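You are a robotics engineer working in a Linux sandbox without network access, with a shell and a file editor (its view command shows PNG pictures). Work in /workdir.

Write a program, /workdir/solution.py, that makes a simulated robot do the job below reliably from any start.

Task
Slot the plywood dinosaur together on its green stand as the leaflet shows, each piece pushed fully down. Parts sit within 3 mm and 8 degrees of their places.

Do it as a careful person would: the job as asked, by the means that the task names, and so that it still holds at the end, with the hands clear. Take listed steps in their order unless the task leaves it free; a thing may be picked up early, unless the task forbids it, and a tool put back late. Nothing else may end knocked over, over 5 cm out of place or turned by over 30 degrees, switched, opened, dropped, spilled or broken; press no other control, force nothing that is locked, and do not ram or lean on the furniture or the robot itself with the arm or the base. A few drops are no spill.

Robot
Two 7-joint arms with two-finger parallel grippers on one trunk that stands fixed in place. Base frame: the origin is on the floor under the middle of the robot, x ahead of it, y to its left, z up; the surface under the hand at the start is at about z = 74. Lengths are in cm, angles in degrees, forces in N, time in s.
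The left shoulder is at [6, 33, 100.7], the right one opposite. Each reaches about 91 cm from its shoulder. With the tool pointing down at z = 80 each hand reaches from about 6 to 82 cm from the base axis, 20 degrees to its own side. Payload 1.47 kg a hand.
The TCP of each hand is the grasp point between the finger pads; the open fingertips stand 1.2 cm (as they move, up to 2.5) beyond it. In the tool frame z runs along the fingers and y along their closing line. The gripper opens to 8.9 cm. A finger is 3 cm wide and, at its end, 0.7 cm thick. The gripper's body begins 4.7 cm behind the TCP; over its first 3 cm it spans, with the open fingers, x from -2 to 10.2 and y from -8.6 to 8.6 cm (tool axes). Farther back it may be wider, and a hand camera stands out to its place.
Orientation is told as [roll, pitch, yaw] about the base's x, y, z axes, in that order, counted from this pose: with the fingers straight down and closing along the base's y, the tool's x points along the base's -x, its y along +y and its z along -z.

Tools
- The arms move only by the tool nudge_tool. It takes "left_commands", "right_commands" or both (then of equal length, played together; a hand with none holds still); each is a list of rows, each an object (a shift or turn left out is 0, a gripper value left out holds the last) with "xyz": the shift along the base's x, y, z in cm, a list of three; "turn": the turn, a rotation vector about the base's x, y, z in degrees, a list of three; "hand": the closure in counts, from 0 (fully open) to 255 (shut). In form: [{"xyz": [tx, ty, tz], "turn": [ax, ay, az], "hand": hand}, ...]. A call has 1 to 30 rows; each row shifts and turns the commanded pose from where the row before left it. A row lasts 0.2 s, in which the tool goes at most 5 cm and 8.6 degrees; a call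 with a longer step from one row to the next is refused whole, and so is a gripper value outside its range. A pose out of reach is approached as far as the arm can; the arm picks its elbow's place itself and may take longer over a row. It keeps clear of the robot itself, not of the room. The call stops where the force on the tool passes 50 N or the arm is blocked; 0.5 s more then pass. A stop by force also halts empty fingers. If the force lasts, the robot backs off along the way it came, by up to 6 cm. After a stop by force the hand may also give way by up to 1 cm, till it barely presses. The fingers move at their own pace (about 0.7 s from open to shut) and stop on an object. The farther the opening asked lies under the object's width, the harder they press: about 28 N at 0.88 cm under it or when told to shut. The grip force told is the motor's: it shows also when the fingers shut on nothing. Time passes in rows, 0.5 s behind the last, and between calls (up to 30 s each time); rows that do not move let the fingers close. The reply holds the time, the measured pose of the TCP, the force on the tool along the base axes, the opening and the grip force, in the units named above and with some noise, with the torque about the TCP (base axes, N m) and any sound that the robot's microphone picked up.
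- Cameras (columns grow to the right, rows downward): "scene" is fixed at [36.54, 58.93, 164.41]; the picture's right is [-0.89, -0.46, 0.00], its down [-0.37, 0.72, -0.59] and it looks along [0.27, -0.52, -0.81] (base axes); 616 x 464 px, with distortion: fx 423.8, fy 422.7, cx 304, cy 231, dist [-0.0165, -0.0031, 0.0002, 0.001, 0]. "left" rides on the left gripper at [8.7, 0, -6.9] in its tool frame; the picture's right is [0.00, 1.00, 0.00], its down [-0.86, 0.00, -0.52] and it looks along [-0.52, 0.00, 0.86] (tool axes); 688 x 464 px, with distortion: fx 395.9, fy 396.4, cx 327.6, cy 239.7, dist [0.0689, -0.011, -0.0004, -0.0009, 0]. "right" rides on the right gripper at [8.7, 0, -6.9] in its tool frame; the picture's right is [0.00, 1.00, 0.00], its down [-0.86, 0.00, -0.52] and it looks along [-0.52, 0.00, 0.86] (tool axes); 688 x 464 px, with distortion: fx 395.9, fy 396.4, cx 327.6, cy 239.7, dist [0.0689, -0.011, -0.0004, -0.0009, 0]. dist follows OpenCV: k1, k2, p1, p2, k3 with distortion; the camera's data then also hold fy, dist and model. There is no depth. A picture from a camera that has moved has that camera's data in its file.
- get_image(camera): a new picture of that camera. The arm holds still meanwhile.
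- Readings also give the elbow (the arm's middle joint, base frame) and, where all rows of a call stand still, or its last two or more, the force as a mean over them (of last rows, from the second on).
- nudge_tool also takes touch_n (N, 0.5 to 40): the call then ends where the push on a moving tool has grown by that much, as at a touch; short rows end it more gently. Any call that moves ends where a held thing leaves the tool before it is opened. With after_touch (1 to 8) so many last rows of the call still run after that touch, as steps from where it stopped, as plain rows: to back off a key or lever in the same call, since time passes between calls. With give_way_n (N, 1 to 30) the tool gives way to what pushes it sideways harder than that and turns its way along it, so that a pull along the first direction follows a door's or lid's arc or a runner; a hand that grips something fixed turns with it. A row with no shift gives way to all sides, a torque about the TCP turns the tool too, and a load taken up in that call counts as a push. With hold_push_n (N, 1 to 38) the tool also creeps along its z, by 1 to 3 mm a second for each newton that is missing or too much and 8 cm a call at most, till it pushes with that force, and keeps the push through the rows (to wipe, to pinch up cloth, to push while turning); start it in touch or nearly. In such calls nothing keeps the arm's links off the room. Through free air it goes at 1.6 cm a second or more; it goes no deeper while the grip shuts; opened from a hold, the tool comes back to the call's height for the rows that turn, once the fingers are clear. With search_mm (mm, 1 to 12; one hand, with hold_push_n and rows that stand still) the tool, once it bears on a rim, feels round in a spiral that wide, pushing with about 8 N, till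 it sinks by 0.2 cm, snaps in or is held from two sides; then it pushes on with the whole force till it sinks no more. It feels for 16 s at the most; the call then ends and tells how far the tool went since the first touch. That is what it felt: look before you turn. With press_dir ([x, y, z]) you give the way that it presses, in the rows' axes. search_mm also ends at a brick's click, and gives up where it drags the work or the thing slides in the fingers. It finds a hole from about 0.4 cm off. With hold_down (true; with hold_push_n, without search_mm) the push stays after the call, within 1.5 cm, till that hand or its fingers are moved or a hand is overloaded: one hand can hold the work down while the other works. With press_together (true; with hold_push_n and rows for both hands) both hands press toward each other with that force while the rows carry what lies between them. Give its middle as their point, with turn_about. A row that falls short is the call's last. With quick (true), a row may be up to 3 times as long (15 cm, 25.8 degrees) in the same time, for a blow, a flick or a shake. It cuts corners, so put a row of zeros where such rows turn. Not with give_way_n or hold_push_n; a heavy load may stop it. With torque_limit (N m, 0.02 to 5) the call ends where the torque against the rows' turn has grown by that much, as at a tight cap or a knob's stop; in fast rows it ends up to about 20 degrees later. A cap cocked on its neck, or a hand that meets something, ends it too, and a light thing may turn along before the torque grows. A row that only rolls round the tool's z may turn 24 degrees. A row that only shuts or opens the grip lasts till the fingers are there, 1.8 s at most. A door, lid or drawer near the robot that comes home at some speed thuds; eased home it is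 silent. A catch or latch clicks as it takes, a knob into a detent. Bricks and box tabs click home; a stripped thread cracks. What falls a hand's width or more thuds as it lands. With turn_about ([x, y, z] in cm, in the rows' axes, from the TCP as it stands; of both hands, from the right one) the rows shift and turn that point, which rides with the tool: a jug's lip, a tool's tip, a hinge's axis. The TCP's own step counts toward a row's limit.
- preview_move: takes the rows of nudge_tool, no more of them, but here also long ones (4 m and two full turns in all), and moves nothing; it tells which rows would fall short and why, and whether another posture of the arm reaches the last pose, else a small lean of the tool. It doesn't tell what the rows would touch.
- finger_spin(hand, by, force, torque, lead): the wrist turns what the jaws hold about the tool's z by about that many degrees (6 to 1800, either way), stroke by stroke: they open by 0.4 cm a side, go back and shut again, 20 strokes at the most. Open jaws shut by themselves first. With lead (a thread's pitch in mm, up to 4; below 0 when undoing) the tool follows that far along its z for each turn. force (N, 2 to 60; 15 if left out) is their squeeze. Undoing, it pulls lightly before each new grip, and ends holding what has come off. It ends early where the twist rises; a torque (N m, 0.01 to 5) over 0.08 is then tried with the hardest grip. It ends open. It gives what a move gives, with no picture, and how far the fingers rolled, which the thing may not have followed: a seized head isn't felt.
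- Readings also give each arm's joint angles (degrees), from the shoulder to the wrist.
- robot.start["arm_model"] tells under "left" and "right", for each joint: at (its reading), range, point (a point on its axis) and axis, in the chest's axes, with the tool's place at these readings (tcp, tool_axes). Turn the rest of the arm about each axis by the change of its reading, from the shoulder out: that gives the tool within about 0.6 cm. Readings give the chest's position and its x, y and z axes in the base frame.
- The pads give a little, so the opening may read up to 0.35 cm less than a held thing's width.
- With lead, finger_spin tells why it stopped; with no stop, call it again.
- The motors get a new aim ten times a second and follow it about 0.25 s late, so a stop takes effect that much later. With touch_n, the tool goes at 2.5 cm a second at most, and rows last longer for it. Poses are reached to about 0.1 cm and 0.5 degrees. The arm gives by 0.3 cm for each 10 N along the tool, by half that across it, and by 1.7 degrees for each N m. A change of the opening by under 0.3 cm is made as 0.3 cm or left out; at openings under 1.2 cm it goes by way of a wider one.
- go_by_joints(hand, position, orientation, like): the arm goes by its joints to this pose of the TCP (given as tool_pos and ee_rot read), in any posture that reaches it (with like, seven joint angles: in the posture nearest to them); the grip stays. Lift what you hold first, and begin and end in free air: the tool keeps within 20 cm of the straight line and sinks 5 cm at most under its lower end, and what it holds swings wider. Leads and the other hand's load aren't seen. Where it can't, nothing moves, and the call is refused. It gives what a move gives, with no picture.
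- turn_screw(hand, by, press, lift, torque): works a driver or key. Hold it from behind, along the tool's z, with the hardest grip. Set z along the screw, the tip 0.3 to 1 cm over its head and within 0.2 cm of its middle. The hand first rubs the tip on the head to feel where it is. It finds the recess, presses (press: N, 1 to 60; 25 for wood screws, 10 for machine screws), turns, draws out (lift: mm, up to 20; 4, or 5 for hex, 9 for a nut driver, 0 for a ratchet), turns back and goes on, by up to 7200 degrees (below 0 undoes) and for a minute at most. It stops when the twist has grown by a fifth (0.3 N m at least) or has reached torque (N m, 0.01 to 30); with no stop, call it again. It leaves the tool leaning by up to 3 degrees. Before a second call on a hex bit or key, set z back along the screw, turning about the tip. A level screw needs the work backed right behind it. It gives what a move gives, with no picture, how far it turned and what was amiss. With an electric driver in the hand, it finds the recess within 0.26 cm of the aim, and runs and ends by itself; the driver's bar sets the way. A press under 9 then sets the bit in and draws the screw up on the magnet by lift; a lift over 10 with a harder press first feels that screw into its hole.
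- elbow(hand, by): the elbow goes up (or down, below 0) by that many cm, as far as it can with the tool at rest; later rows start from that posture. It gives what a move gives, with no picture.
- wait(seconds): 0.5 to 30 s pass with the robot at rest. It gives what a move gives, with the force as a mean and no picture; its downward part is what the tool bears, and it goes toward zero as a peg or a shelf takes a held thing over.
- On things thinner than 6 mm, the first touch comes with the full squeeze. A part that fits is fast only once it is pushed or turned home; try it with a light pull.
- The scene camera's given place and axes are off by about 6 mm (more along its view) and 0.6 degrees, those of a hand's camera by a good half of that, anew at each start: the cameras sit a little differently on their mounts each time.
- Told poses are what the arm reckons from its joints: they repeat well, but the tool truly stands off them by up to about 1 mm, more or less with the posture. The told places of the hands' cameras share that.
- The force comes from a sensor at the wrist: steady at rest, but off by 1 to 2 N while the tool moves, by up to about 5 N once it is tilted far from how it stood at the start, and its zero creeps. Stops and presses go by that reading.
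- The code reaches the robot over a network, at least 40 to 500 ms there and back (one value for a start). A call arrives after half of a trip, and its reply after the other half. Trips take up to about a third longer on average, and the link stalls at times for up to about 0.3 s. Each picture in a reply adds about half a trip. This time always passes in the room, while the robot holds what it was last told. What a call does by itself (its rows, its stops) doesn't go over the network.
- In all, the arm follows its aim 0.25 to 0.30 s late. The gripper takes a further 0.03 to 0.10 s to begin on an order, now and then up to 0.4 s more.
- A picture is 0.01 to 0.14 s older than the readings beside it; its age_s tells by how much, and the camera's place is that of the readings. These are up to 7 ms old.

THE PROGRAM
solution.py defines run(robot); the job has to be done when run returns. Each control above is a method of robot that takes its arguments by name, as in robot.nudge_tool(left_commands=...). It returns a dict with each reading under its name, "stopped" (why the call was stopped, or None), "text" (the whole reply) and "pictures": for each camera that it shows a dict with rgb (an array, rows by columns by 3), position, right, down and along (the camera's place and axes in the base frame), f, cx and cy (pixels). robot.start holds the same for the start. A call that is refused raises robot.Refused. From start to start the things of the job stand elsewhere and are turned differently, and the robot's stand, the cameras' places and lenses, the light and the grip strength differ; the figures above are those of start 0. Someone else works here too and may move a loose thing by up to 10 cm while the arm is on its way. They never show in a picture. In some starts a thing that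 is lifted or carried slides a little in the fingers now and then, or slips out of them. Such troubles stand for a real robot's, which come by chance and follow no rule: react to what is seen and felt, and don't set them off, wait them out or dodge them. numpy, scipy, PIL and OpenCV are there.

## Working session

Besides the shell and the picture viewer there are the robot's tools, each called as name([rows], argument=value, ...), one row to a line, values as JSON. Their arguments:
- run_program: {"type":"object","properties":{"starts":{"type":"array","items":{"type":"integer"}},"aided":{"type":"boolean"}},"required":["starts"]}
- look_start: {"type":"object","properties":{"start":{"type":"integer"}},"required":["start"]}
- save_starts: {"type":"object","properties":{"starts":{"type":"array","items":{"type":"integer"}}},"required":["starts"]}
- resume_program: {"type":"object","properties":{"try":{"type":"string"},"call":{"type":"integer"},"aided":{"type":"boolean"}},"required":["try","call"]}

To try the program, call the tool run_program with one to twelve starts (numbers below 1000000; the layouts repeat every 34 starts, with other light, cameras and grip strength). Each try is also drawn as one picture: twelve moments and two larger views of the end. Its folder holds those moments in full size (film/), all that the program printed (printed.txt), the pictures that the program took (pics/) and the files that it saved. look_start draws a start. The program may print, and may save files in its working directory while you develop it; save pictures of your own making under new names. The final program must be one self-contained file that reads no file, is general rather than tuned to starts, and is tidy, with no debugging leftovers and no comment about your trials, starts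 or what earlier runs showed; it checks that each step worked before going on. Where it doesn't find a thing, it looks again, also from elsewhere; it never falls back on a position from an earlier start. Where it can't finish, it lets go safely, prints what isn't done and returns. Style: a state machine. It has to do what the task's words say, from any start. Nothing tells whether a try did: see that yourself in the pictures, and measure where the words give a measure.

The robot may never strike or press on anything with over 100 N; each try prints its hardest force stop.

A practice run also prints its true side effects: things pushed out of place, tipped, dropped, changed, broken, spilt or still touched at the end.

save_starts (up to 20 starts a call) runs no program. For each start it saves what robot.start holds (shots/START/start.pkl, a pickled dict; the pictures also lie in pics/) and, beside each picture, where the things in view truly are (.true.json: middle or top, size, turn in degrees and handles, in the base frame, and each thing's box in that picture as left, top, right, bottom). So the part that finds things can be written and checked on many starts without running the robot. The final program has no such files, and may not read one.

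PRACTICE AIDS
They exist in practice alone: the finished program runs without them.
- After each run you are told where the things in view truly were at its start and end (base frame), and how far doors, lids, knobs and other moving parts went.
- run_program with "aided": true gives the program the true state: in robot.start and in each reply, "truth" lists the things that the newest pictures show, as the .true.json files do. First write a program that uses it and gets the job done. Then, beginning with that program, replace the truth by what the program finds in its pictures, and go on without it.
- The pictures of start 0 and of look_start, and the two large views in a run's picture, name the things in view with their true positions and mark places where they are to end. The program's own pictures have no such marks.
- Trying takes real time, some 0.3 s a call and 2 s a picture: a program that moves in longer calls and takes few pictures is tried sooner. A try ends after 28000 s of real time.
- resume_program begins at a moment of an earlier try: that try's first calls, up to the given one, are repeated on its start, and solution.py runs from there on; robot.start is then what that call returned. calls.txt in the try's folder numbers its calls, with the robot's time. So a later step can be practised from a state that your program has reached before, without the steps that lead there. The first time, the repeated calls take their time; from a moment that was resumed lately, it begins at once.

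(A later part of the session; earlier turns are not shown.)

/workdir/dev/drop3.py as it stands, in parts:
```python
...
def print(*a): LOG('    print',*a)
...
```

run_program(starts=[446,447,448,449,450,451,452,453,454,455,456,457])

```text
start 446: the program ran to its end; ended at 869 s after 481 calls; force stops 0; side effects: none; picture: runs/036_start446/film.png
truly, at the start (base frame, cm): dinosaur stand middle [65.2, 31.4, 75.3], turned -87.0 degrees; dinosaur backbone middle [47.9, 38.9, 78.8], turned -95.0 degrees; front legs piece middle [62.6, 60.2, 82.1], turned -89.0 degrees; hind legs piece middle [65.5, 2.3, 82.2], turned -79.0 degrees; dinosaur rib middle [62.8, 53.2, 79.6], turned -89.0 degrees; dinosaur rib middle [62.5, 63.7, 80.3], turned -89.0 degrees; dinosaur rib middle [66.8, -4.5, 80.7], turned -79.0 degrees; dinosaur rib middle [64.2, 9.2, 80.5], turned -79.0 degrees; dinosaur rib middle [62.7, 56.7, 80.0], turned -89.0 degrees; dinosaur rib middle [67.5, -8.0, 79.1], turned -79.0 degrees; dinosaur rib middle [62.3, 70.7, 78.6], turned -89.0 degrees; dinosaur rib middle [64.9, 5.8, 78.1], turned -79.0 degrees; neck frill middle [66.2, -1.1, 79.0], turned -79.0 degrees; horns piece middle [62.4, 67.2, 78.8], turned -89.0 degrees; grooved batten middle [47.8, 38.8, 75.1], turned -95.0 degrees; slotted parts block middle [65.9, 0.6, 75.1], turned -79.0 degrees
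truly, at the end (base frame, cm): dinosaur stand middle [65.2, 31.4, 75.3], turned -87.0 degrees; dinosaur backbone middle [65.2, 31.6, 87.2], turned -87.0 degrees; front legs piece middle [64.8, 38.0, 82.1], turned -87.0 degrees; hind legs piece middle [65.6, 24.0, 82.2], turned -87.0 degrees; dinosaur rib middle [64.6, 40.8, 86.9], turned -87.0 degrees; dinosaur rib middle [65.0, 35.2, 87.7], turned -87.0 degrees; dinosaur rib middle [65.1, 32.4, 87.8], turned -87.0 degrees; dinosaur rib middle [65.3, 29.6, 87.8], turned -87.0 degrees; dinosaur rib middle [65.4, 26.9, 88.1], turned -87.0 degrees; dinosaur rib middle [65.7, 21.3, 87.1], turned -87.0 degrees; dinosaur rib middle [65.9, 18.4, 86.1], turned -87.0 degrees; dinosaur rib middle [66.1, 15.7, 85.2], turned -87.0 degrees; neck frill middle [64.5, 43.6, 88.6], turned -86.0 degrees; horns piece middle [64.3, 46.4, 88.0], turned -87.0 degrees; slotted parts block middle [62.5, 62.1, 75.1], turned -89.0 degrees; grooved batten middle [47.8, 38.8, 75.1], turned -95.0 degrees
All pieces are mounted.

start 447: the program ran to its end; ended at 762 s after 484 calls; force stops 0; side effects: none; picture: runs/036_start447/film.png
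truly, at the start (base frame, cm): dinosaur stand middle [68.1, 19.5, 75.3], turned -77.0 degrees; dinosaur backbone middle [51.5, 12.6, 78.8], turned -94.0 degrees; front legs piece middle [58.4, 52.6, 82.1], turned -78.0 degrees; hind legs piece middle [74.0, -12.5, 82.2], turned -100.0 degrees; dinosaur rib middle [59.9, 45.8, 79.6], turned -78.0 degrees; dinosaur rib middle [57.7, 56.1, 80.3], turned -78.0 degrees; dinosaur rib middle [72.8, -19.4, 80.7], turned -100.0 degrees; dinosaur rib middle [75.2, -5.6, 80.5], turned -100.0 degrees; dinosaur rib middle [59.1, 49.2, 80.0], turned -78.0 degrees; dinosaur rib middle [72.3, -22.9, 79.1], turned -100.0 degrees; dinosaur rib middle [56.2, 62.9, 78.6], turned -78.0 degrees; dinosaur rib middle [74.6, -9.1, 78.1], turned -100.0 degrees; neck frill middle [73.4, -16.0, 79.0], turned -100.0 degrees; horns piece middle [56.9, 59.5, 78.8], turned -78.0 degrees; grooved batten middle [51.5, 12.5, 75.1], turned -94.0 degrees; slotted parts block middle [73.7, -14.2, 75.1], turned -100.0 degrees
truly, at the end (base frame, cm): dinosaur stand middle [68.1, 19.5, 75.3], turned -77.0 degrees; dinosaur backbone middle [68.1, 19.7, 87.2], turned -77.0 degrees; front legs piece middle [66.6, 25.9, 82.1], turned -77.0 degrees; hind legs piece middle [69.7, 12.3, 82.2], turned -77.0 degrees; dinosaur rib middle [66.0, 28.7, 86.9], turned -77.0 degrees; dinosaur rib middle [67.2, 23.2, 87.7], turned -77.0 degrees; dinosaur rib middle [67.9, 20.5, 87.8], turned 103.0 degrees; dinosaur rib middle [68.5, 17.8, 87.8], turned -77.0 degrees; dinosaur rib middle [69.1, 15.0, 88.1], turned -77.0 degrees; dinosaur rib middle [70.3, 9.6, 87.1], turned -78.0 degrees; dinosaur rib middle [71.0, 6.8, 86.1], turned -77.0 degrees; dinosaur rib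 middle [71.6, 4.1, 85.2], turned -78.0 degrees; neck frill middle [65.4, 31.4, 88.6], turned 103.0 degrees; horns piece middle [64.8, 34.1, 88.0], turned -77.0 degrees; slotted parts block middle [58.1, 54.3, 75.1], turned -78.0 degrees
All pieces are mounted.

start 448: the program ran to its end; ended at 656 s after 424 calls; force stops 0; side effects: none; picture: runs/036_start448/film.png
truly, at the start (base frame, cm): dinosaur stand middle [57.4, 16.3, 75.3], turned -83.0 degrees; dinosaur backbone middle [40.9, 16.7, 78.8], turned -84.0 degrees; front legs piece middle [68.9, 45.1, 82.1], turned -95.0 degrees; hind legs piece middle [65.3, -17.2, 82.2], turned -95.0 degrees; dinosaur rib middle [68.2, 38.2, 79.6], turned -95.0 degrees; dinosaur rib middle [69.2, 48.6, 80.3], turned -95.0 degrees; dinosaur rib middle [64.7, -24.2, 80.7], turned -95.0 degrees; dinosaur rib middle [65.8, -10.2, 80.5], turned -95.0 degrees; dinosaur rib middle [68.6, 41.6, 80.0], turned -95.0 degrees; dinosaur rib middle [64.4, -27.7, 79.1], turned -95.0 degrees; dinosaur rib middle [69.9, 55.6, 78.6], turned -95.0 degrees; dinosaur rib middle [65.5, -13.7, 78.1], turned -95.0 degrees; neck frill middle [64.9, -20.7, 79.0], turned -95.0 degrees; horns piece middle [69.5, 52.1, 78.8], turned -95.0 degrees; grooved batten middle [40.9, 16.6, 75.1], turned -84.0 degrees; slotted parts block middle [65.1, -19.0, 75.1], turned -95.0 degrees
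truly, at the end (base frame, cm): dinosaur stand middle [57.4, 16.3, 75.3], turned -83.0 degrees; dinosaur backbone middle [57.3, 16.5, 87.2], turned -84.0 degrees; front legs piece middle [56.6, 22.9, 82.1], turned -83.0 degrees; hind legs piece middle [58.2, 9.0, 82.2], turned -83.0 degrees; dinosaur rib middle [56.3, 25.7, 86.9], turned -84.0 degrees; dinosaur rib middle [56.9, 20.1, 87.7], turned -84.0 degrees; dinosaur rib middle [57.2, 17.4, 87.8], turned -84.0 degrees; dinosaur rib middle [57.5, 14.6, 87.8], turned -84.0 degrees; dinosaur rib middle [57.9, 11.8, 88.1], turned -84.0 degrees; dinosaur rib middle [58.5, 6.2, 87.1], turned -83.0 degrees; dinosaur rib middle [58.8, 3.4, 86.1], turned -84.0 degrees; dinosaur rib middle [59.1, 0.7, 85.2], turned -84.0 degrees; neck frill middle [56.0, 28.5, 88.6], turned -83.0 degrees; horns piece middle [55.7, 31.3, 88.0], turned -84.0 degrees; slotted parts block middle [69.1, 46.9, 75.1], turned -95.0 degrees
All pieces are mounted.

start 449: the program ran to its end; ended at 837 s after 516 calls; force stops 0; side effects: none; picture: runs/036_start449/film.png
truly, at the start (base frame, cm): dinosaur stand middle [70.1, 24.6, 75.3], turned -105.0 degrees; dinosaur backbone middle [50.2, 22.2, 78.8], turned -89.0 degrees; front legs piece middle [67.2, 52.8, 82.1], turned -89.0 degrees; hind legs piece middle [72.6, -7.7, 82.2], turned -78.0 degrees; dinosaur rib middle [67.3, 45.9, 79.6], turned -89.0 degrees; dinosaur rib middle [67.1, 56.3, 80.3], turned -89.0 degrees; dinosaur rib middle [74.1, -14.5, 80.7], turned -78.0 degrees; dinosaur rib middle [71.1, -0.9, 80.5], turned -78.0 degrees; dinosaur rib middle [67.2, 49.4, 80.0], turned -89.0 degrees; dinosaur rib middle [74.9, -18.0, 79.1], turned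 -78.0 degrees; dinosaur rib middle [66.9, 63.3, 78.6], turned -89.0 degrees; dinosaur rib middle [71.9, -4.3, 78.1], turned -78.0 degrees; neck frill middle [73.4, -11.1, 79.0], turned -78.0 degrees; horns piece middle [66.9, 59.8, 78.8], turned -89.0 degrees; grooved batten middle [50.2, 22.1, 75.1], turned -89.0 degrees; slotted parts block middle [73.0, -9.4, 75.1], turned -78.0 degrees
truly, at the end (base frame, cm): dinosaur stand middle [70.1, 24.6, 75.3], turned -105.0 degrees; dinosaur backbone middle [70.1, 24.8, 87.2], turned -105.0 degrees; front legs piece middle [71.8, 31.0, 82.1], turned -105.0 degrees; hind legs piece middle [68.2, 17.5, 82.2], turned -105.0 degrees; dinosaur rib middle [72.5, 33.7, 86.9], turned -105.0 degrees; dinosaur rib middle [71.1, 28.3, 87.7], turned -105.0 degrees; dinosaur rib middle [70.3, 25.6, 87.8], turned 75.0 degrees; dinosaur rib middle [69.6, 22.9, 87.8], turned -105.0 degrees; dinosaur rib middle [68.9, 20.2, 88.1], turned -105.0 degrees; dinosaur rib middle [67.4, 14.8, 87.1], turned 75.0 degrees; dinosaur rib middle [66.7, 12.1, 86.1], turned -105.0 degrees; dinosaur rib middle [65.9, 9.4, 85.2], turned -105.0 degrees; neck frill middle [73.3, 36.4, 88.6], turned 75.0 degrees; horns piece middle [74.0, 39.1, 88.0], turned -105.0 degrees; slotted parts block middle [67.1, 54.6, 75.1], turned -89.0 degrees
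All pieces are mounted.

start 450: the program ran to its end; ended at 737 s after 419 calls; force stops 0; side effects: none; picture: runs/036_start450/film.png
truly, at the start (base frame, cm): dinosaur stand middle [60.7, 24.4, 75.3], turned -85.0 degrees; dinosaur backbone middle [45.4, 14.0, 78.8], turned -96.0 degrees; front legs piece middle [50.2, 53.4, 82.1], turned -94.0 degrees; hind legs piece middle [62.9, -5.2, 82.2], turned -107.0 degrees; dinosaur rib middle [49.7, 46.4, 79.6], turned -94.0 degrees; dinosaur rib middle [50.4, 56.9, 80.3], turned -94.0 degrees; dinosaur rib middle [60.9, -11.9, 80.7], turned -107.0 degrees; dinosaur rib middle [64.9, 1.5, 80.5], turned -107.0 degrees; dinosaur rib middle [50.0, 49.9, 80.0], turned -94.0 degrees; dinosaur rib middle [59.9, -15.2, 79.1], turned -107.0 degrees; dinosaur rib middle [50.8, 63.9, 78.6], turned -94.0 degrees; dinosaur rib middle [63.9, -1.8, 78.1], turned -107.0 degrees; neck frill middle [61.9, -8.5, 79.0], turned -107.0 degrees; horns piece middle [50.5, 60.4, 78.8], turned -94.0 degrees; grooved batten middle [45.4, 13.9, 75.1], turned -96.0 degrees; slotted parts block middle [62.4, -6.8, 75.1], turned -107.0 degrees
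truly, at the end (base frame, cm): dinosaur stand middle [60.7, 24.4, 75.3], turned -85.0 degrees; dinosaur backbone middle [60.7, 24.6, 87.2], turned -85.0 degrees; front legs piece middle [60.1, 31.0, 82.1], turned -84.0 degrees; hind legs piece middle [61.4, 17.1, 82.2], turned -85.0 degrees; dinosaur rib middle [59.9, 33.8, 86.9], turned -85.0 degrees; dinosaur rib middle [60.4, 28.2, 87.7], turned -85.0 degrees; dinosaur rib middle [60.6, 25.4, 87.8], turned -85.0 degrees; dinosaur rib middle [60.9, 22.6, 87.8], turned -85.0 degrees; dinosaur rib middle [61.1, 19.9, 88.1], turned -86.0 degrees; dinosaur rib middle [61.6, 14.3, 87.1], turned -85.0 degrees; dinosaur rib middle [61.9, 11.5, 86.1], turned -84.0 degrees; dinosaur rib middle [62.2, 8.7, 85.2], turned -85.0 degrees; neck frill middle [59.6, 36.6, 88.6], turned -84.0 degrees; horns piece middle [59.3, 39.4, 88.0], turned -85.0 degrees; slotted parts block middle [50.3, 55.2, 75.1], turned -94.0 degrees
All pieces are mounted.

start 451: the program ran to its end; ended at 877 s after 488 calls; force stops 0; side effects: none; picture: runs/036_start451/film.png
truly, at the start (base frame, cm): dinosaur stand middle [67.2, 19.9, 75.3], turned -84.0 degrees; dinosaur backbone middle [51.9, 29.2, 78.8], turned -90.0 degrees; front legs piece middle [69.0, 53.0, 82.1], turned -98.0 degrees; hind legs piece middle [72.7, -11.7, 82.2], turned -85.0 degrees; dinosaur rib middle [68.1, 46.1, 79.6], turned -98.0 degrees; dinosaur rib middle [69.5, 56.5, 80.3], turned -98.0 degrees; dinosaur rib middle [73.3, -18.7, 80.7], turned -85.0 degrees; dinosaur rib middle [72.2, -4.7, 80.5], turned -85.0 degrees; dinosaur rib middle [68.6, 49.5, 80.0], turned -98.0 degrees; dinosaur rib middle [73.6, -22.1, 79.1],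 turned -85.0 degrees; dinosaur rib middle [70.4, 63.4, 78.6], turned -98.0 degrees; dinosaur rib middle [72.4, -8.2, 78.1], turned -85.0 degrees; neck frill middle [73.0, -15.2, 79.0], turned -85.0 degrees; horns piece middle [69.9, 59.9, 78.8], turned -98.0 degrees; grooved batten middle [51.9, 29.0, 75.1], turned -90.0 degrees
truly, at the end (base frame, cm): dinosaur stand middle [67.2, 19.9, 75.3], turned -84.0 degrees; dinosaur backbone middle [67.1, 20.1, 87.2], turned -84.0 degrees; front legs piece middle [66.5, 26.5, 82.1], turned -84.0 degrees; hind legs piece middle [67.9, 12.6, 82.2], turned -84.0 degrees; dinosaur rib middle [66.2, 29.3, 86.9], turned -84.0 degrees; dinosaur rib middle [66.8, 23.7, 87.7], turned -84.0 degrees; dinosaur rib middle [67.1, 20.9, 87.8], turned 96.0 degrees; dinosaur rib middle [67.3, 18.1, 87.8], turned -84.0 degrees; dinosaur rib middle [67.6, 15.3, 88.1], turned -84.0 degrees; dinosaur rib middle [68.2, 9.8, 87.1], turned -84.0 degrees; dinosaur rib middle [68.5, 7.0, 86.1], turned -84.0 degrees; dinosaur rib middle [68.7, 4.2, 85.2], turned -84.0 degrees; neck frill middle [65.9, 32.1, 88.6], turned 96.0 degrees; horns piece middle [65.7, 34.9, 88.0], turned -84.0 degrees; slotted parts block middle [69.3, 54.7, 75.1], turned -97.0 degrees; grooved batten middle [51.8, 29.0, 75.1], turned -90.0 degrees
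All pieces are mounted.

start 452: the program ran to its end; ended at 727 s after 474 calls; force stops 0; side effects: none; picture: runs/036_start452/film.png
truly, at the start (base frame, cm): dinosaur stand middle [66.7, 19.1, 75.3], turned -86.0 degrees; dinosaur backbone middle [48.4, 14.6, 78.8], turned -104.0 degrees; front legs piece middle [65.5, 53.3, 82.1], turned -64.0 degrees; hind legs piece middle [73.7, -10.9, 82.2], turned -100.0 degrees; dinosaur rib middle [68.5, 47.0, 79.6], turned -64.0 degrees; dinosaur rib middle [63.9, 56.4, 80.3], turned -64.0 degrees; dinosaur rib middle [72.5, -17.8, 80.7], turned -100.0 degrees; dinosaur rib middle [74.8, -4.0, 80.5], turned -100.0 degrees; dinosaur rib middle [67.0, 50.2, 80.0], turned -64.0 degrees; dinosaur rib middle [71.9, -21.2, 79.1], turned -100.0 degrees; dinosaur rib middle [60.8, 62.7, 78.6], turned -64.0 degrees; dinosaur rib middle [74.3, -7.4, 78.1], turned -100.0 degrees; neck frill middle [73.1, -14.3, 79.0], turned -100.0 degrees; horns piece middle [62.3, 59.6, 78.8], turned -64.0 degrees; grooved batten middle [48.3, 14.5, 75.1], turned -104.0 degrees
truly, at the end (base frame, cm): dinosaur stand middle [66.7, 19.1, 75.3], turned -86.0 degrees; dinosaur backbone middle [66.7, 19.3, 87.2], turned -86.0 degrees; front legs piece middle [66.3, 25.7, 82.1], turned -86.0 degrees; hind legs piece middle [67.3, 11.7, 82.2], turned -86.0 degrees; dinosaur rib middle [66.1, 28.5, 86.9], turned -86.0 degrees; dinosaur rib middle [66.5, 22.9, 87.7], turned -86.0 degrees; dinosaur rib middle [66.7, 20.1, 87.8], turned 94.0 degrees; dinosaur rib middle [66.9, 17.3, 87.8], turned -86.0 degrees; dinosaur rib middle [67.1, 14.5, 88.1], turned -86.0 degrees; dinosaur rib middle [67.5, 9.0, 87.1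], turned -86.0 degrees; dinosaur rib middle [67.7, 6.2, 86.1], turned -86.0 degrees; dinosaur rib middle [67.9, 3.4, 85.2], turned -86.0 degrees; neck frill middle [65.9, 31.3, 88.6], turned -85.0 degrees; horns piece middle [65.7, 34.1, 88.0], turned -86.0 degrees; slotted parts block middle [64.7, 54.9, 75.1], turned -64.0 degrees
All pieces are mounted.

start 453: the program ran to its end; ended at 784 s after 422 calls; force stops 0; side effects: none; picture: runs/036_start453/film.png
truly, at the start (base frame, cm): dinosaur stand middle [60.0, 15.5, 75.3], turned -99.0 degrees; dinosaur backbone middle [43.1, 14.6, 78.8], turned -96.0 degrees; front legs piece middle [58.6, 45.0, 82.1], turned -94.0 degrees; hind legs piece middle [60.7, -17.1, 82.2], turned -101.0 degrees; dinosaur rib middle [58.1, 38.0, 79.6], turned -94.0 degrees; dinosaur rib middle [58.9, 48.5, 80.3], turned -94.0 degrees; dinosaur rib middle [59.3, -24.0, 80.7], turned -101.0 degrees; dinosaur rib middle [62.0, -10.2, 80.5], turned -101.0 degrees; dinosaur rib middle [58.4, 41.5, 80.0], turned -94.0 degrees; dinosaur rib middle [58.7, -27.4, 79.1], turned -101.0 degrees; dinosaur rib middle [59.4, 55.4, 78.6], turned -94.0 degrees; dinosaur rib middle [61.3, -13.7, 78.1], turned -101.0 degrees; neck frill middle [60.0, -20.6, 79.0], turned -101.0 degrees; horns piece middle [59.0, 52.0, 78.8], turned -94.0 degrees; grooved batten middle [43.1, 14.4, 75.1], turned -96.0 degrees; slotted parts block middle [60.3, -18.8, 75.1], turned -101.0 degrees
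truly, at the end (base frame, cm): dinosaur stand middle [60.0, 15.5, 75.3], turned -99.0 degrees; dinosaur backbone middle [60.1, 15.7, 87.2], turned -99.0 degrees; front legs piece middle [61.1, 22.0, 82.1], turned -99.0 degrees; hind legs piece middle [58.8, 8.2, 82.2], turned -99.0 degrees; dinosaur rib middle [61.5, 24.8, 86.9], turned -99.0 degrees; dinosaur rib middle [60.6, 19.3, 87.7], turned -99.0 degrees; dinosaur rib middle [60.2, 16.5, 87.8], turned -99.0 degrees; dinosaur rib middle [59.7, 13.7, 87.8], turned -99.0 degrees; dinosaur rib middle [59.3, 11.0, 88.1], turned -99.0 degrees; dinosaur rib middle [58.4, 5.5, 87.1], turned -99.0 degrees; dinosaur rib middle [58.0, 2.7, 86.1], turned -99.0 degrees; dinosaur rib middle [57.5, -0.1, 85.2], turned -99.0 degrees; neck frill middle [62.0, 27.6, 88.6], turned -99.0 degrees; horns piece middle [62.4, 30.3, 88.0], turned -99.0 degrees; slotted parts block middle [58.8, 46.7, 75.1], turned -94.0 degrees
All pieces are mounted.

start 454: the program ran to its end; ended at 854 s after 493 calls; force stops 0; side effects: none; picture: runs/036_start454/film.png
truly, at the start (base frame, cm): dinosaur stand middle [72.2, 14.5, 75.3], turned -98.0 degrees; dinosaur backbone middle [51.8, 17.0, 78.8], turned -98.0 degrees; front legs piece middle [70.1, 46.2, 82.1], turned -82.0 degrees; hind legs piece middle [67.5, -16.5, 82.2], turned -104.0 degrees; dinosaur rib middle [71.1, 39.2, 79.6], turned -82.0 degrees; dinosaur rib middle [69.7, 49.6, 80.3], turned -82.0 degrees; dinosaur rib middle [65.8, -23.3, 80.7], turned -104.0 degrees; dinosaur rib middle [69.1, -9.7, 80.5], turned -104.0 degrees; dinosaur rib middle [70.6, 42.7, 80.0], turned -82.0 degrees; dinosaur rib middle [65.0, -26.7, 79.1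], turned -104.0 degrees; dinosaur rib middle [68.7, 56.6, 78.6], turned -82.0 degrees; dinosaur rib middle [68.3, -13.1, 78.1], turned -104.0 degrees; neck frill middle [66.6, -19.9, 79.0], turned -104.0 degrees; horns piece middle [69.1, 53.1, 78.8], turned -82.0 degrees; grooved batten middle [51.7, 16.9, 75.1], turned -98.0 degrees; slotted parts block middle [67.1, -18.2, 75.1], turned -104.0 degrees
truly, at the end (base frame, cm): dinosaur stand middle [72.2, 14.5, 75.3], turned -98.0 degrees; dinosaur backbone middle [72.3, 14.7, 87.2], turned -99.0 degrees; front legs piece middle [73.2, 21.0, 82.1], turned -99.0 degrees; hind legs piece middle [71.1, 7.2, 82.2], turned -98.0 degrees; dinosaur rib middle [73.7, 23.8, 86.9], turned -99.0 degrees; dinosaur rib middle [72.8, 18.3, 87.7], turned -98.0 degrees; dinosaur rib middle [72.4, 15.5, 87.8], turned 81.0 degrees; dinosaur rib middle [72.0, 12.7, 87.8], turned -99.0 degrees; dinosaur rib middle [71.5, 10.0, 88.1], turned -99.0 degrees; dinosaur rib middle [70.7, 4.5, 87.1], turned -99.0 degrees; dinosaur rib middle [70.3, 1.7, 86.1], turned -99.0 degrees; dinosaur rib middle [69.8, -1.1, 85.2], turned -99.0 degrees; neck frill middle [74.1, 26.6, 88.6], turned -98.0 degrees; horns piece middle [74.5, 29.4, 88.0], turned -99.0 degrees; slotted parts block middle [69.9, 47.9, 75.1], turned -82.0 degrees
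All pieces are mounted.

start 455: the program ran to its end; ended at 846 s after 506 calls; force stops 0; side effects: none; picture: runs/036_start455/film.png
truly, at the start (base frame, cm): dinosaur stand middle [55.2, 31.4, 75.3], turned -94.0 degrees; dinosaur backbone middle [39.4, 25.1, 78.8], turned -95.0 degrees; front legs piece middle [56.2, 62.8, 82.1], turned -88.0 degrees; hind legs piece middle [61.6, 0.1, 82.2], turned -80.0 degrees; dinosaur rib middle [56.5, 55.8, 79.6], turned -88.0 degrees; dinosaur rib middle [56.1, 66.3, 80.3], turned -88.0 degrees; dinosaur rib middle [62.8, -6.8, 80.7], turned -80.0 degrees; dinosaur rib middle [60.4, 7.0, 80.5], turned -80.0 degrees; dinosaur rib middle [56.4, 59.3, 80.0], turned -88.0 degrees; dinosaur rib middle [63.4, -10.3, 79.1], turned -80.0 degrees; dinosaur rib middle [55.8, 73.3, 78.6], turned -88.0 degrees; dinosaur rib middle [61.0, 3.5, 78.1], turned -80.0 degrees; neck frill middle [62.1, -3.4, 79.0], turned -80.0 degrees; horns piece middle [55.9, 69.8, 78.8], turned -88.0 degrees; grooved batten middle [39.4, 25.0, 75.1], turned -95.0 degrees; dinosaur leaflet middle [84.1, 21.7, 87.3], turned -95.0 degrees
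truly, at the end (base frame, cm): dinosaur stand middle [55.2, 31.4, 75.3], turned -94.0 degrees; dinosaur backbone middle [55.2, 31.5, 87.2], turned -94.0 degrees; front legs piece middle [55.6, 38.0, 82.1], turned -94.0 degrees; hind legs piece middle [54.6, 24.0, 82.2], turned -94.0 degrees; dinosaur rib middle [55.9, 40.8, 86.9], turned -94.0 degrees; dinosaur rib middle [55.4, 35.2, 87.7], turned -94.0 degrees; dinosaur rib middle [55.2, 32.4, 87.8], turned -94.0 degrees; dinosaur rib middle [55.0, 29.6, 87.8], turned -94.0 degrees; dinosaur rib middle [54.8, 26.8, 88.1], turned -94.0 degrees; dinosaur rib middle [54.4, 21.2, 87.1], turned -94.0 degrees; dinosaur rib middle [54.2, 18.4, 86.1], turned -94.0 degrees; dinosaur rib middle [54.0, 15.6, 85.2], turned -94.0 degrees; neck frill middle [56.1, 43.6, 88.6], turned -94.0 degrees; horns piece middle [56.3, 46.3, 88.0], turned -94.0 degrees; slotted parts block middle [56.2, 64.5, 75.1], turned -88.0 degrees
Setback: the piece slipped out of the left hand.
All pieces are mounted.

start 456: the program ran to its end; ended at 1412 s after 789 calls; force stops 0; side effects: none; picture: runs/036_start456/film.png
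truly, at the start (base frame, cm): dinosaur stand middle [68.5, 15.6, 75.3], turned -89.0 degrees; dinosaur backbone middle [50.4, 14.1, 78.8], turned -73.0 degrees; front legs piece middle [70.8, 47.7, 82.1], turned -88.0 degrees; hind legs piece middle [74.6, -17.7, 82.2], turned -81.0 degrees; dinosaur rib middle [71.1, 40.7, 79.6], turned -88.0 degrees; dinosaur rib middle [70.7, 51.2, 80.3], turned -88.0 degrees; dinosaur rib middle [75.7, -24.6, 80.7], turned -81.0 degrees; dinosaur rib middle [73.5, -10.8, 80.5], turned -81.0 degrees; dinosaur rib middle [70.9, 44.2, 80.0], turned -88.0 degrees; dinosaur rib middle [76.2, -28.1, 79.1], turned -81.0 degrees; dinosaur rib middle [70.4, 58.2, 78.6], turned -88.0 degrees; dinosaur rib middle [74.1, -14.3, 78.1], turned -81.0 degrees; neck frill middle [75.1, -21.2, 79.0], turned -81.0 degrees; horns piece middle [70.5, 54.7, 78.8], turned -88.0 degrees; slotted parts block middle [70.7, 49.4, 75.1], turned -88.0 degrees
truly, at the end (base frame, cm): dinosaur stand middle [68.5, 15.6, 75.3], turned -89.0 degrees; dinosaur backbone middle [68.5, 15.7, 87.2], turned -89.0 degrees; front legs piece middle [68.4, 22.1, 82.1], turned -89.0 degrees; hind legs piece middle [68.7, 8.1, 82.2], turned -88.0 degrees; dinosaur rib middle [68.3, 25.0, 86.9], turned -89.0 degrees; dinosaur rib middle [68.5, 19.3, 87.7], turned -89.0 degrees; dinosaur rib middle [68.5, 16.6, 87.8], turned 91.0 degrees; dinosaur rib middle [68.6, 13.7, 87.8], turned 91.0 degrees; dinosaur rib middle [68.7, 10.9, 88.1], turned -89.0 degrees; dinosaur rib middle [68.8, 5.4, 87.1], turned -89.0 degrees; dinosaur rib middle [68.8, 2.6, 86.1], turned -89.0 degrees; dinosaur rib middle [68.9, -0.3, 85.2], turned -89.0 degrees; neck frill middle [68.3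, 27.8, 88.6], turned 91.0 degrees; horns piece middle [68.2, 30.6, 88.0], turned -89.0 degrees; slotted parts block middle [70.8, 49.4, 75.1], turned -88.0 degrees
Setback: the piece slipped out of the left hand.
Setback: the piece slipped out of the left hand.
Setback: the piece slipped out of the left hand.
All pieces are mounted.

start 457: the program ran to its end; ended at 860 s after 507 calls; force stops 0; side effects: none; picture: runs/036_start457/film.png
truly, at the start (base frame, cm): dinosaur stand middle [68.9, 20.4, 75.3], turned -77.0 degrees; dinosaur backbone middle [50.8, 26.2, 78.8], turned -81.0 degrees; front legs piece middle [70.3, 51.5, 82.1], turned -75.0 degrees; hind legs piece middle [71.4, -12.8, 82.2], turned -61.0 degrees; dinosaur rib middle [72.1, 44.7, 79.6], turned -75.0 degrees; dinosaur rib middle [69.4, 54.9, 80.3], turned -75.0 degrees; dinosaur rib middle [74.8, -19.0, 80.7], turned -61.0 degrees; dinosaur rib middle [68.0, -6.7, 80.5], turned -61.0 degrees; dinosaur rib middle [71.2, 48.1, 80.0], turned -75.0 degrees; dinosaur rib middle [76.5, -22.0, 79.1], turned -61.0 degrees; dinosaur rib middle [67.5, 61.6, 78.6], turned -75.0 degrees; dinosaur rib middle [69.7, -9.8, 78.1], turned -61.0 degrees; neck frill middle [73.1, -15.9, 79.0], turned -61.0 degrees; horns piece middle [68.4, 58.2, 78.8], turned -75.0 degrees; grooved batten middle [50.8, 26.0, 75.1], turned -81.0 degrees; slotted parts block middle [72.2, -14.4, 75.1], turned -61.0 degrees
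truly, at the end (base frame, cm): dinosaur stand middle [68.9, 20.4, 75.3], turned -77.0 degrees; dinosaur backbone middle [68.8, 20.5, 87.2], turned -77.0 degrees; front legs piece middle [67.4, 26.8, 82.1], turned -77.0 degrees; hind legs piece middle [70.5, 13.2, 82.2], turned -77.0 degrees; dinosaur rib middle [66.8, 29.6, 86.9], turned -77.0 degrees; dinosaur rib middle [68.1, 24.1, 87.7], turned -77.0 degrees; dinosaur rib middle [68.6, 21.4, 87.8], turned 103.0 degrees; dinosaur rib middle [69.2, 18.6, 87.8], turned -77.0 degrees; dinosaur rib middle [69.9, 15.9, 88.1], turned -77.0 degrees; dinosaur rib middle [71.1, 10.5, 87.1], turned -77.0 degrees; dinosaur rib middle [71.7, 7.7, 86.1], turned -77.0 degrees; dinosaur rib middle [72.3, 5.0, 85.2], turned -78.0 degrees; neck frill middle [66.2, 32.3, 88.6], turned 103.0 degrees; horns piece middle [65.6, 35.0, 88.0], turned -77.0 degrees; slotted parts block middle [69.8, 53.2, 75.1], turned -75.0 degrees
All pieces are mounted.
```

View /workdir/runs/036_start456/film.png

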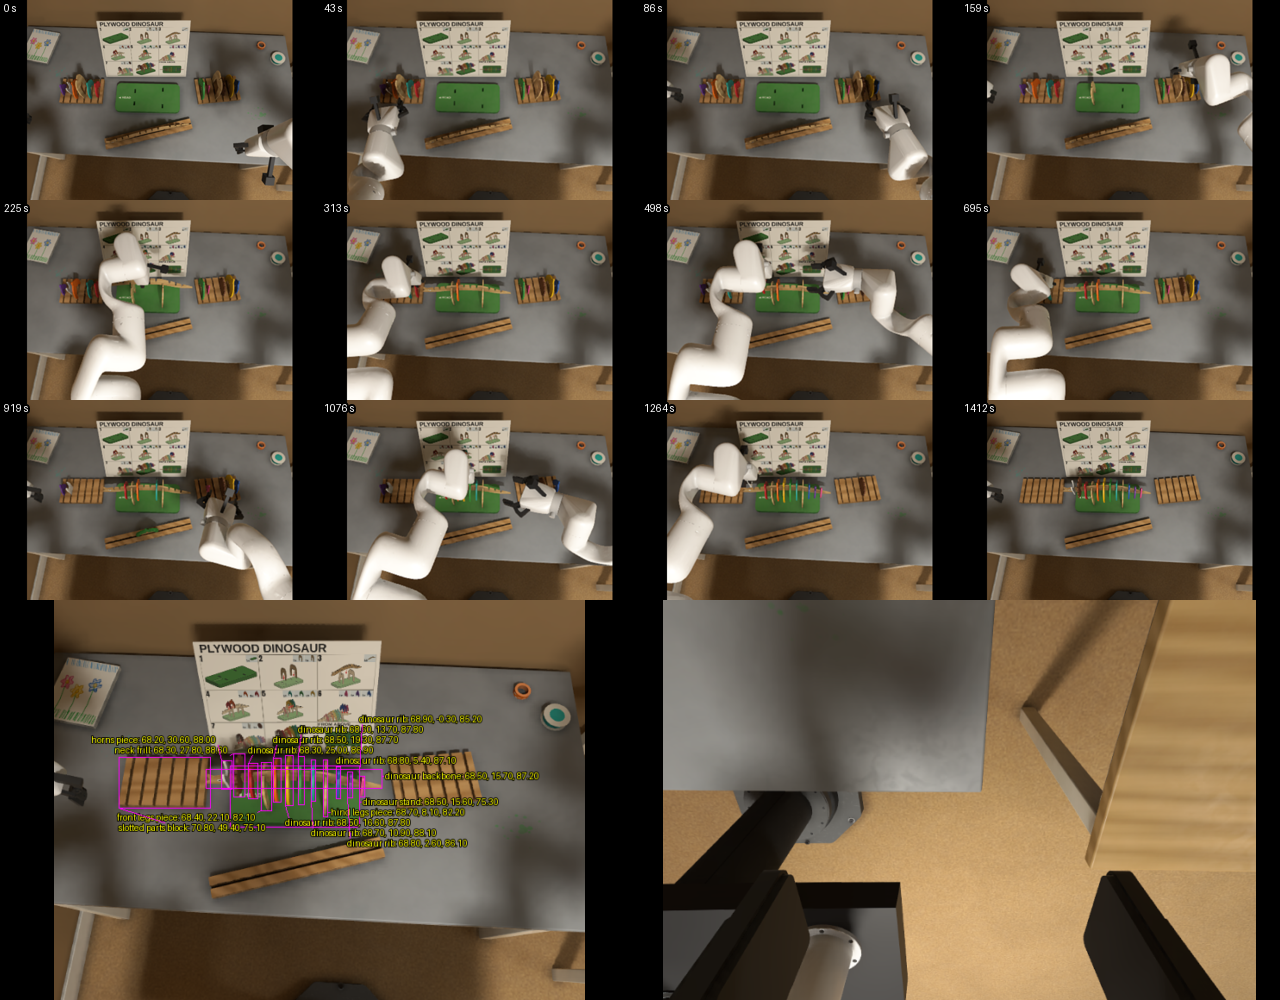

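```bash
cd /workdir && ls runs/036_start456 runs/036_start456/film; ls runs/036_start456/pics | tail -5; for d in runs/036_*; do echo $d $(cat $d/printed.txt | tr '\n' ' '); done; md5sum solution.py
```

```text
runs/036_start456:
calls.txt
film
film.png
pics
printed.txt
solution.py

runs/036_start456/film:
00_0s.png
01_43s.png
02_86s.png
03_159s.png
04_225s.png
05_313s.png
06_498s.png
07_695s.png
08_919s.png
09_1076s.png
10_1264s.png
11_1412s.png
840_left.png
843_left.json
843_left.png
845_left.json
845_left.png
runs/036_start446 All pieces are mounted.
runs/036_start447 All pieces are mounted.
runs/036_start448 All pieces are mounted.
runs/036_start449 All pieces are mounted.
runs/036_start450 All pieces are mounted.
runs/036_start451 All pieces are mounted.
runs/036_start452 All pieces are mounted.
runs/036_start453 All pieces are mounted.
runs/036_start454 All pieces are mounted.
runs/036_start455 Setback: the piece slipped out of the left hand. All pieces are mounted.
runs/036_start456 Setback: the piece slipped out of the left hand. Setback: the piece slipped out of the left hand. Setback: the piece slipped out of the left hand. All pieces are mounted.
runs/036_start457 All pieces are mounted.
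c63fe7fbf74cca5afdb1e8490b3c058b  solution.py
```

```bash
cd /workdir && export OMP_NUM_THREADS=1 OPENBLAS_NUM_THREADS=1 && cat > /tmp/meas.py <<'P'
import runpy,numpy as np
g=runpy.run_path('/workdir/solution.py')
P={p.name:p for p in g['make_pieces']()}
order=['backbone','front legs','hind legs']+[c+' rib' for c in 'red orange yellow green teal blue purple pink'.split()]+['frill','horns']
Z=[87.2,82.1,82.2,86.9,87.7,87.8,87.8,88.1,87.1,86.1,85.2,88.6,88.0]
D={446:"65.2 31.4 -87;65.2 31.6 -87;64.8 38.0 -87;65.6 24.0 -87;64.6 40.8 -87;65.0 35.2 -87;65.1 32.4 -87;65.3 29.6 -87;65.4 26.9 -87;65.7 21.3 -87;65.9 18.4 -87;66.1 15.7 -87;64.5 43.6 -86;64.3 46.4 -87",
447:"68.1 19.5 -77;68.1 19.7 -77;66.6 25.9 -77;69.7 12.3 -77;66.0 28.7 -77;67.2 23.2 -77;67.9 20.5 103;68.5 17.8 -77;69.1 15.0 -77;70.3 9.6 -78;71.0 6.8 -77;71.6 4.1 -78;65.4 31.4 103;64.8 34.1 -77",
448:"57.4 16.3 -83;57.3 16.5 -84;56.6 22.9 -83;58.2 9.0 -83;56.3 25.7 -84;56.9 20.1 -84;57.2 17.4 -84;57.5 14.6 -84;57.9 11.8 -84;58.5 6.2 -83;58.8 3.4 -84;59.1 0.7 -84;56.0 28.5 -83;55.7 31.3 -84",
449:"70.1 24.6 -105;70.1 24.8 -105;71.8 31.0 -105;68.2 17.5 -105;72.5 33.7 -105;71.1 28.3 -105;70.3 25.6 75;69.6 22.9 -105;68.9 20.2 -105;67.4 14.8 75;66.7 12.1 -105;65.9 9.4 -105;73.3 36.4 75;74.0 39.1 -105",
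450:"60.7 24.4 -85;60.7 24.6 -85;60.1 31.0 -84;61.4 17.1 -85;59.9 33.8 -85;60.4 28.2 -85;60.6 25.4 -85;60.9 22.6 -85;61.1 19.9 -86;61.6 14.3 -85;61.9 11.5 -84;62.2 8.7 -85;59.6 36.6 -84;59.3 39.4 -85",
451:"67.2 19.9 -84;67.1 20.1 -84;66.5 26.5 -84;67.9 12.6 -84;66.2 29.3 -84;66.8 23.7 -84;67.1 20.9 96;67.3 18.1 -84;67.6 15.3 -84;68.2 9.8 -84;68.5 7.0 -84;68.7 4.2 -84;65.9 32.1 96;65.7 34.9 -84",
452:"66.7 19.1 -86;66.7 19.3 -86;66.3 25.7 -86;67.3 11.7 -86;66.1 28.5 -86;66.5 22.9 -86;66.7 20.1 94;66.9 17.3 -86;67.1 14.5 -86;67.5 9.0 -86;67.7 6.2 -86;67.9 3.4 -86;65.9 31.3 -85;65.7 34.1 -86",
453:"60.0 15.5 -99;60.1 15.7 -99;61.1 22.0 -99;58.8 8.2 -99;61.5 24.8 -99;60.6 19.3 -99;60.2 16.5 -99;59.7 13.7 -99;59.3 11.0 -99;58.4 5.5 -99;58.0 2.7 -99;57.5 -0.1 -99;62.0 27.6 -99;62.4 30.3 -99",
454:"72.2 14.5 -98;72.3 14.7 -99;73.2 21.0 -99;71.1 7.2 -98;73.7 23.8 -99;72.8 18.3 -98;72.4 15.5 81;72.0 12.7 -99;71.5 10.0 -99;70.7 4.5 -99;70.3 1.7 -99;69.8 -1.1 -99;74.1 26.6 -98;74.5 29.4 -99",
455:"55.2 31.4 -94;55.2 31.5 -94;55.6 38.0 -94;54.6 24.0 -94;55.9 40.8 -94;55.4 35.2 -94;55.2 32.4 -94;55.0 29.6 -94;54.8 26.8 -94;54.4 21.2 -94;54.2 18.4 -94;54.0 15.6 -94;56.1 43.6 -94;56.3 46.3 -94",
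456:"68.5 15.6 -89;68.5 15.7 -89;68.4 22.1 -89;68.7 8.1 -88;68.3 25.0 -89;68.5 19.3 -89;68.5 16.6 91;68.6 13.7 91;68.7 10.9 -89;68.8 5.4 -89;68.8 2.6 -89;68.9 -0.3 -89;68.3 27.8 91;68.2 30.6 -89",
457:"68.9 20.4 -77;68.8 20.5 -77;67.4 26.8 -77;70.5 13.2 -77;66.8 29.6 -77;68.1 24.1 -77;68.6 21.4 103;69.2 18.6 -77;69.9 15.9 -77;71.1 10.5 -77;71.7 7.7 -77;72.3 5.0 -78;66.2 32.3 103;65.6 35.0 -77"}
for s,t in D.items():
    a=np.array([r.split() for r in t.split(';')],float)
    S=g['shift'](a[0,0],a[0,1],74)@g['turn']('z',a[0,2])
    e=np.array([np.r_[r[:2],z]-g['apply'](S@P[n].goal,P[n].shape.middle) for n,r,z in zip(order,a[1:],Z)])
    d=np.linalg.norm(e,axis=1)
    print(s,'worst %.1f mm (%s)'%(10*d.max(),order[d.argmax()]),'height %.1f mm'%(10*abs(e[:,2]).max()),'turn %.0f deg'%abs((a[1:,2]-a[0,2]+90)%180-90).max())
P
python3 /tmp/meas.py; for s in 455 456; do echo == $s; grep -n -i -E "left the tool|thud" runs/036_start$s/calls.txt | cut -c1-260; done; head -3 runs/036_start456/calls.txt | cut -c1-200; grep -l -i thud runs/036_*/calls.txt
```

```text
446 worst 1.5 mm (red rib) height 1.0 mm turn 1 deg
447 worst 1.3 mm (backbone) height 1.0 mm turn 1 deg
448 worst 2.4 mm (pink rib) height 1.0 mm turn 1 deg
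449 worst 1.4 mm (backbone) height 1.0 mm turn 0 deg
450 worst 1.3 mm (pink rib) height 1.0 mm turn 1 deg
451 worst 1.6 mm (pink rib) height 1.0 mm turn 0 deg
452 worst 1.3 mm (blue rib) height 1.0 mm turn 1 deg
453 worst 1.3 mm (backbone) height 1.0 mm turn 0 deg
454 worst 2.2 mm (horns) height 1.0 mm turn 1 deg
455 worst 2.2 mm (backbone) height 1.0 mm turn 0 deg
456 worst 2.2 mm (backbone) height 1.0 mm turn 1 deg
457 worst 2.1 mm (backbone) height 1.0 mm turn 1 deg
== 455
== 456
1 1.4 s nudge_tool
2 5.7 s go_by_joints
3 6.7 s nudge_tool
```

```bash
cd /workdir && python3 - <<'P'
import glob,cv2,numpy as np
ims=[]
for d in sorted(glob.glob('runs/036_*')):
    f=sorted(glob.glob(d+'/pics/*.png'),key=lambda p:int(p.split('/')[-1].split('_')[0]))[-3]
    im=cv2.resize(cv2.imread(f),(516,348),interpolation=cv2.INTER_AREA)
    cv2.putText(im,d[-3:],(5,20),0,.7,(255,255,255),2); ims.append(im)
cv2.imwrite('view/final_ends.png',np.vstack([np.hstack(ims[i:i+3]) for i in range(0,12,3)]))
P
```

```text
(no output)
```

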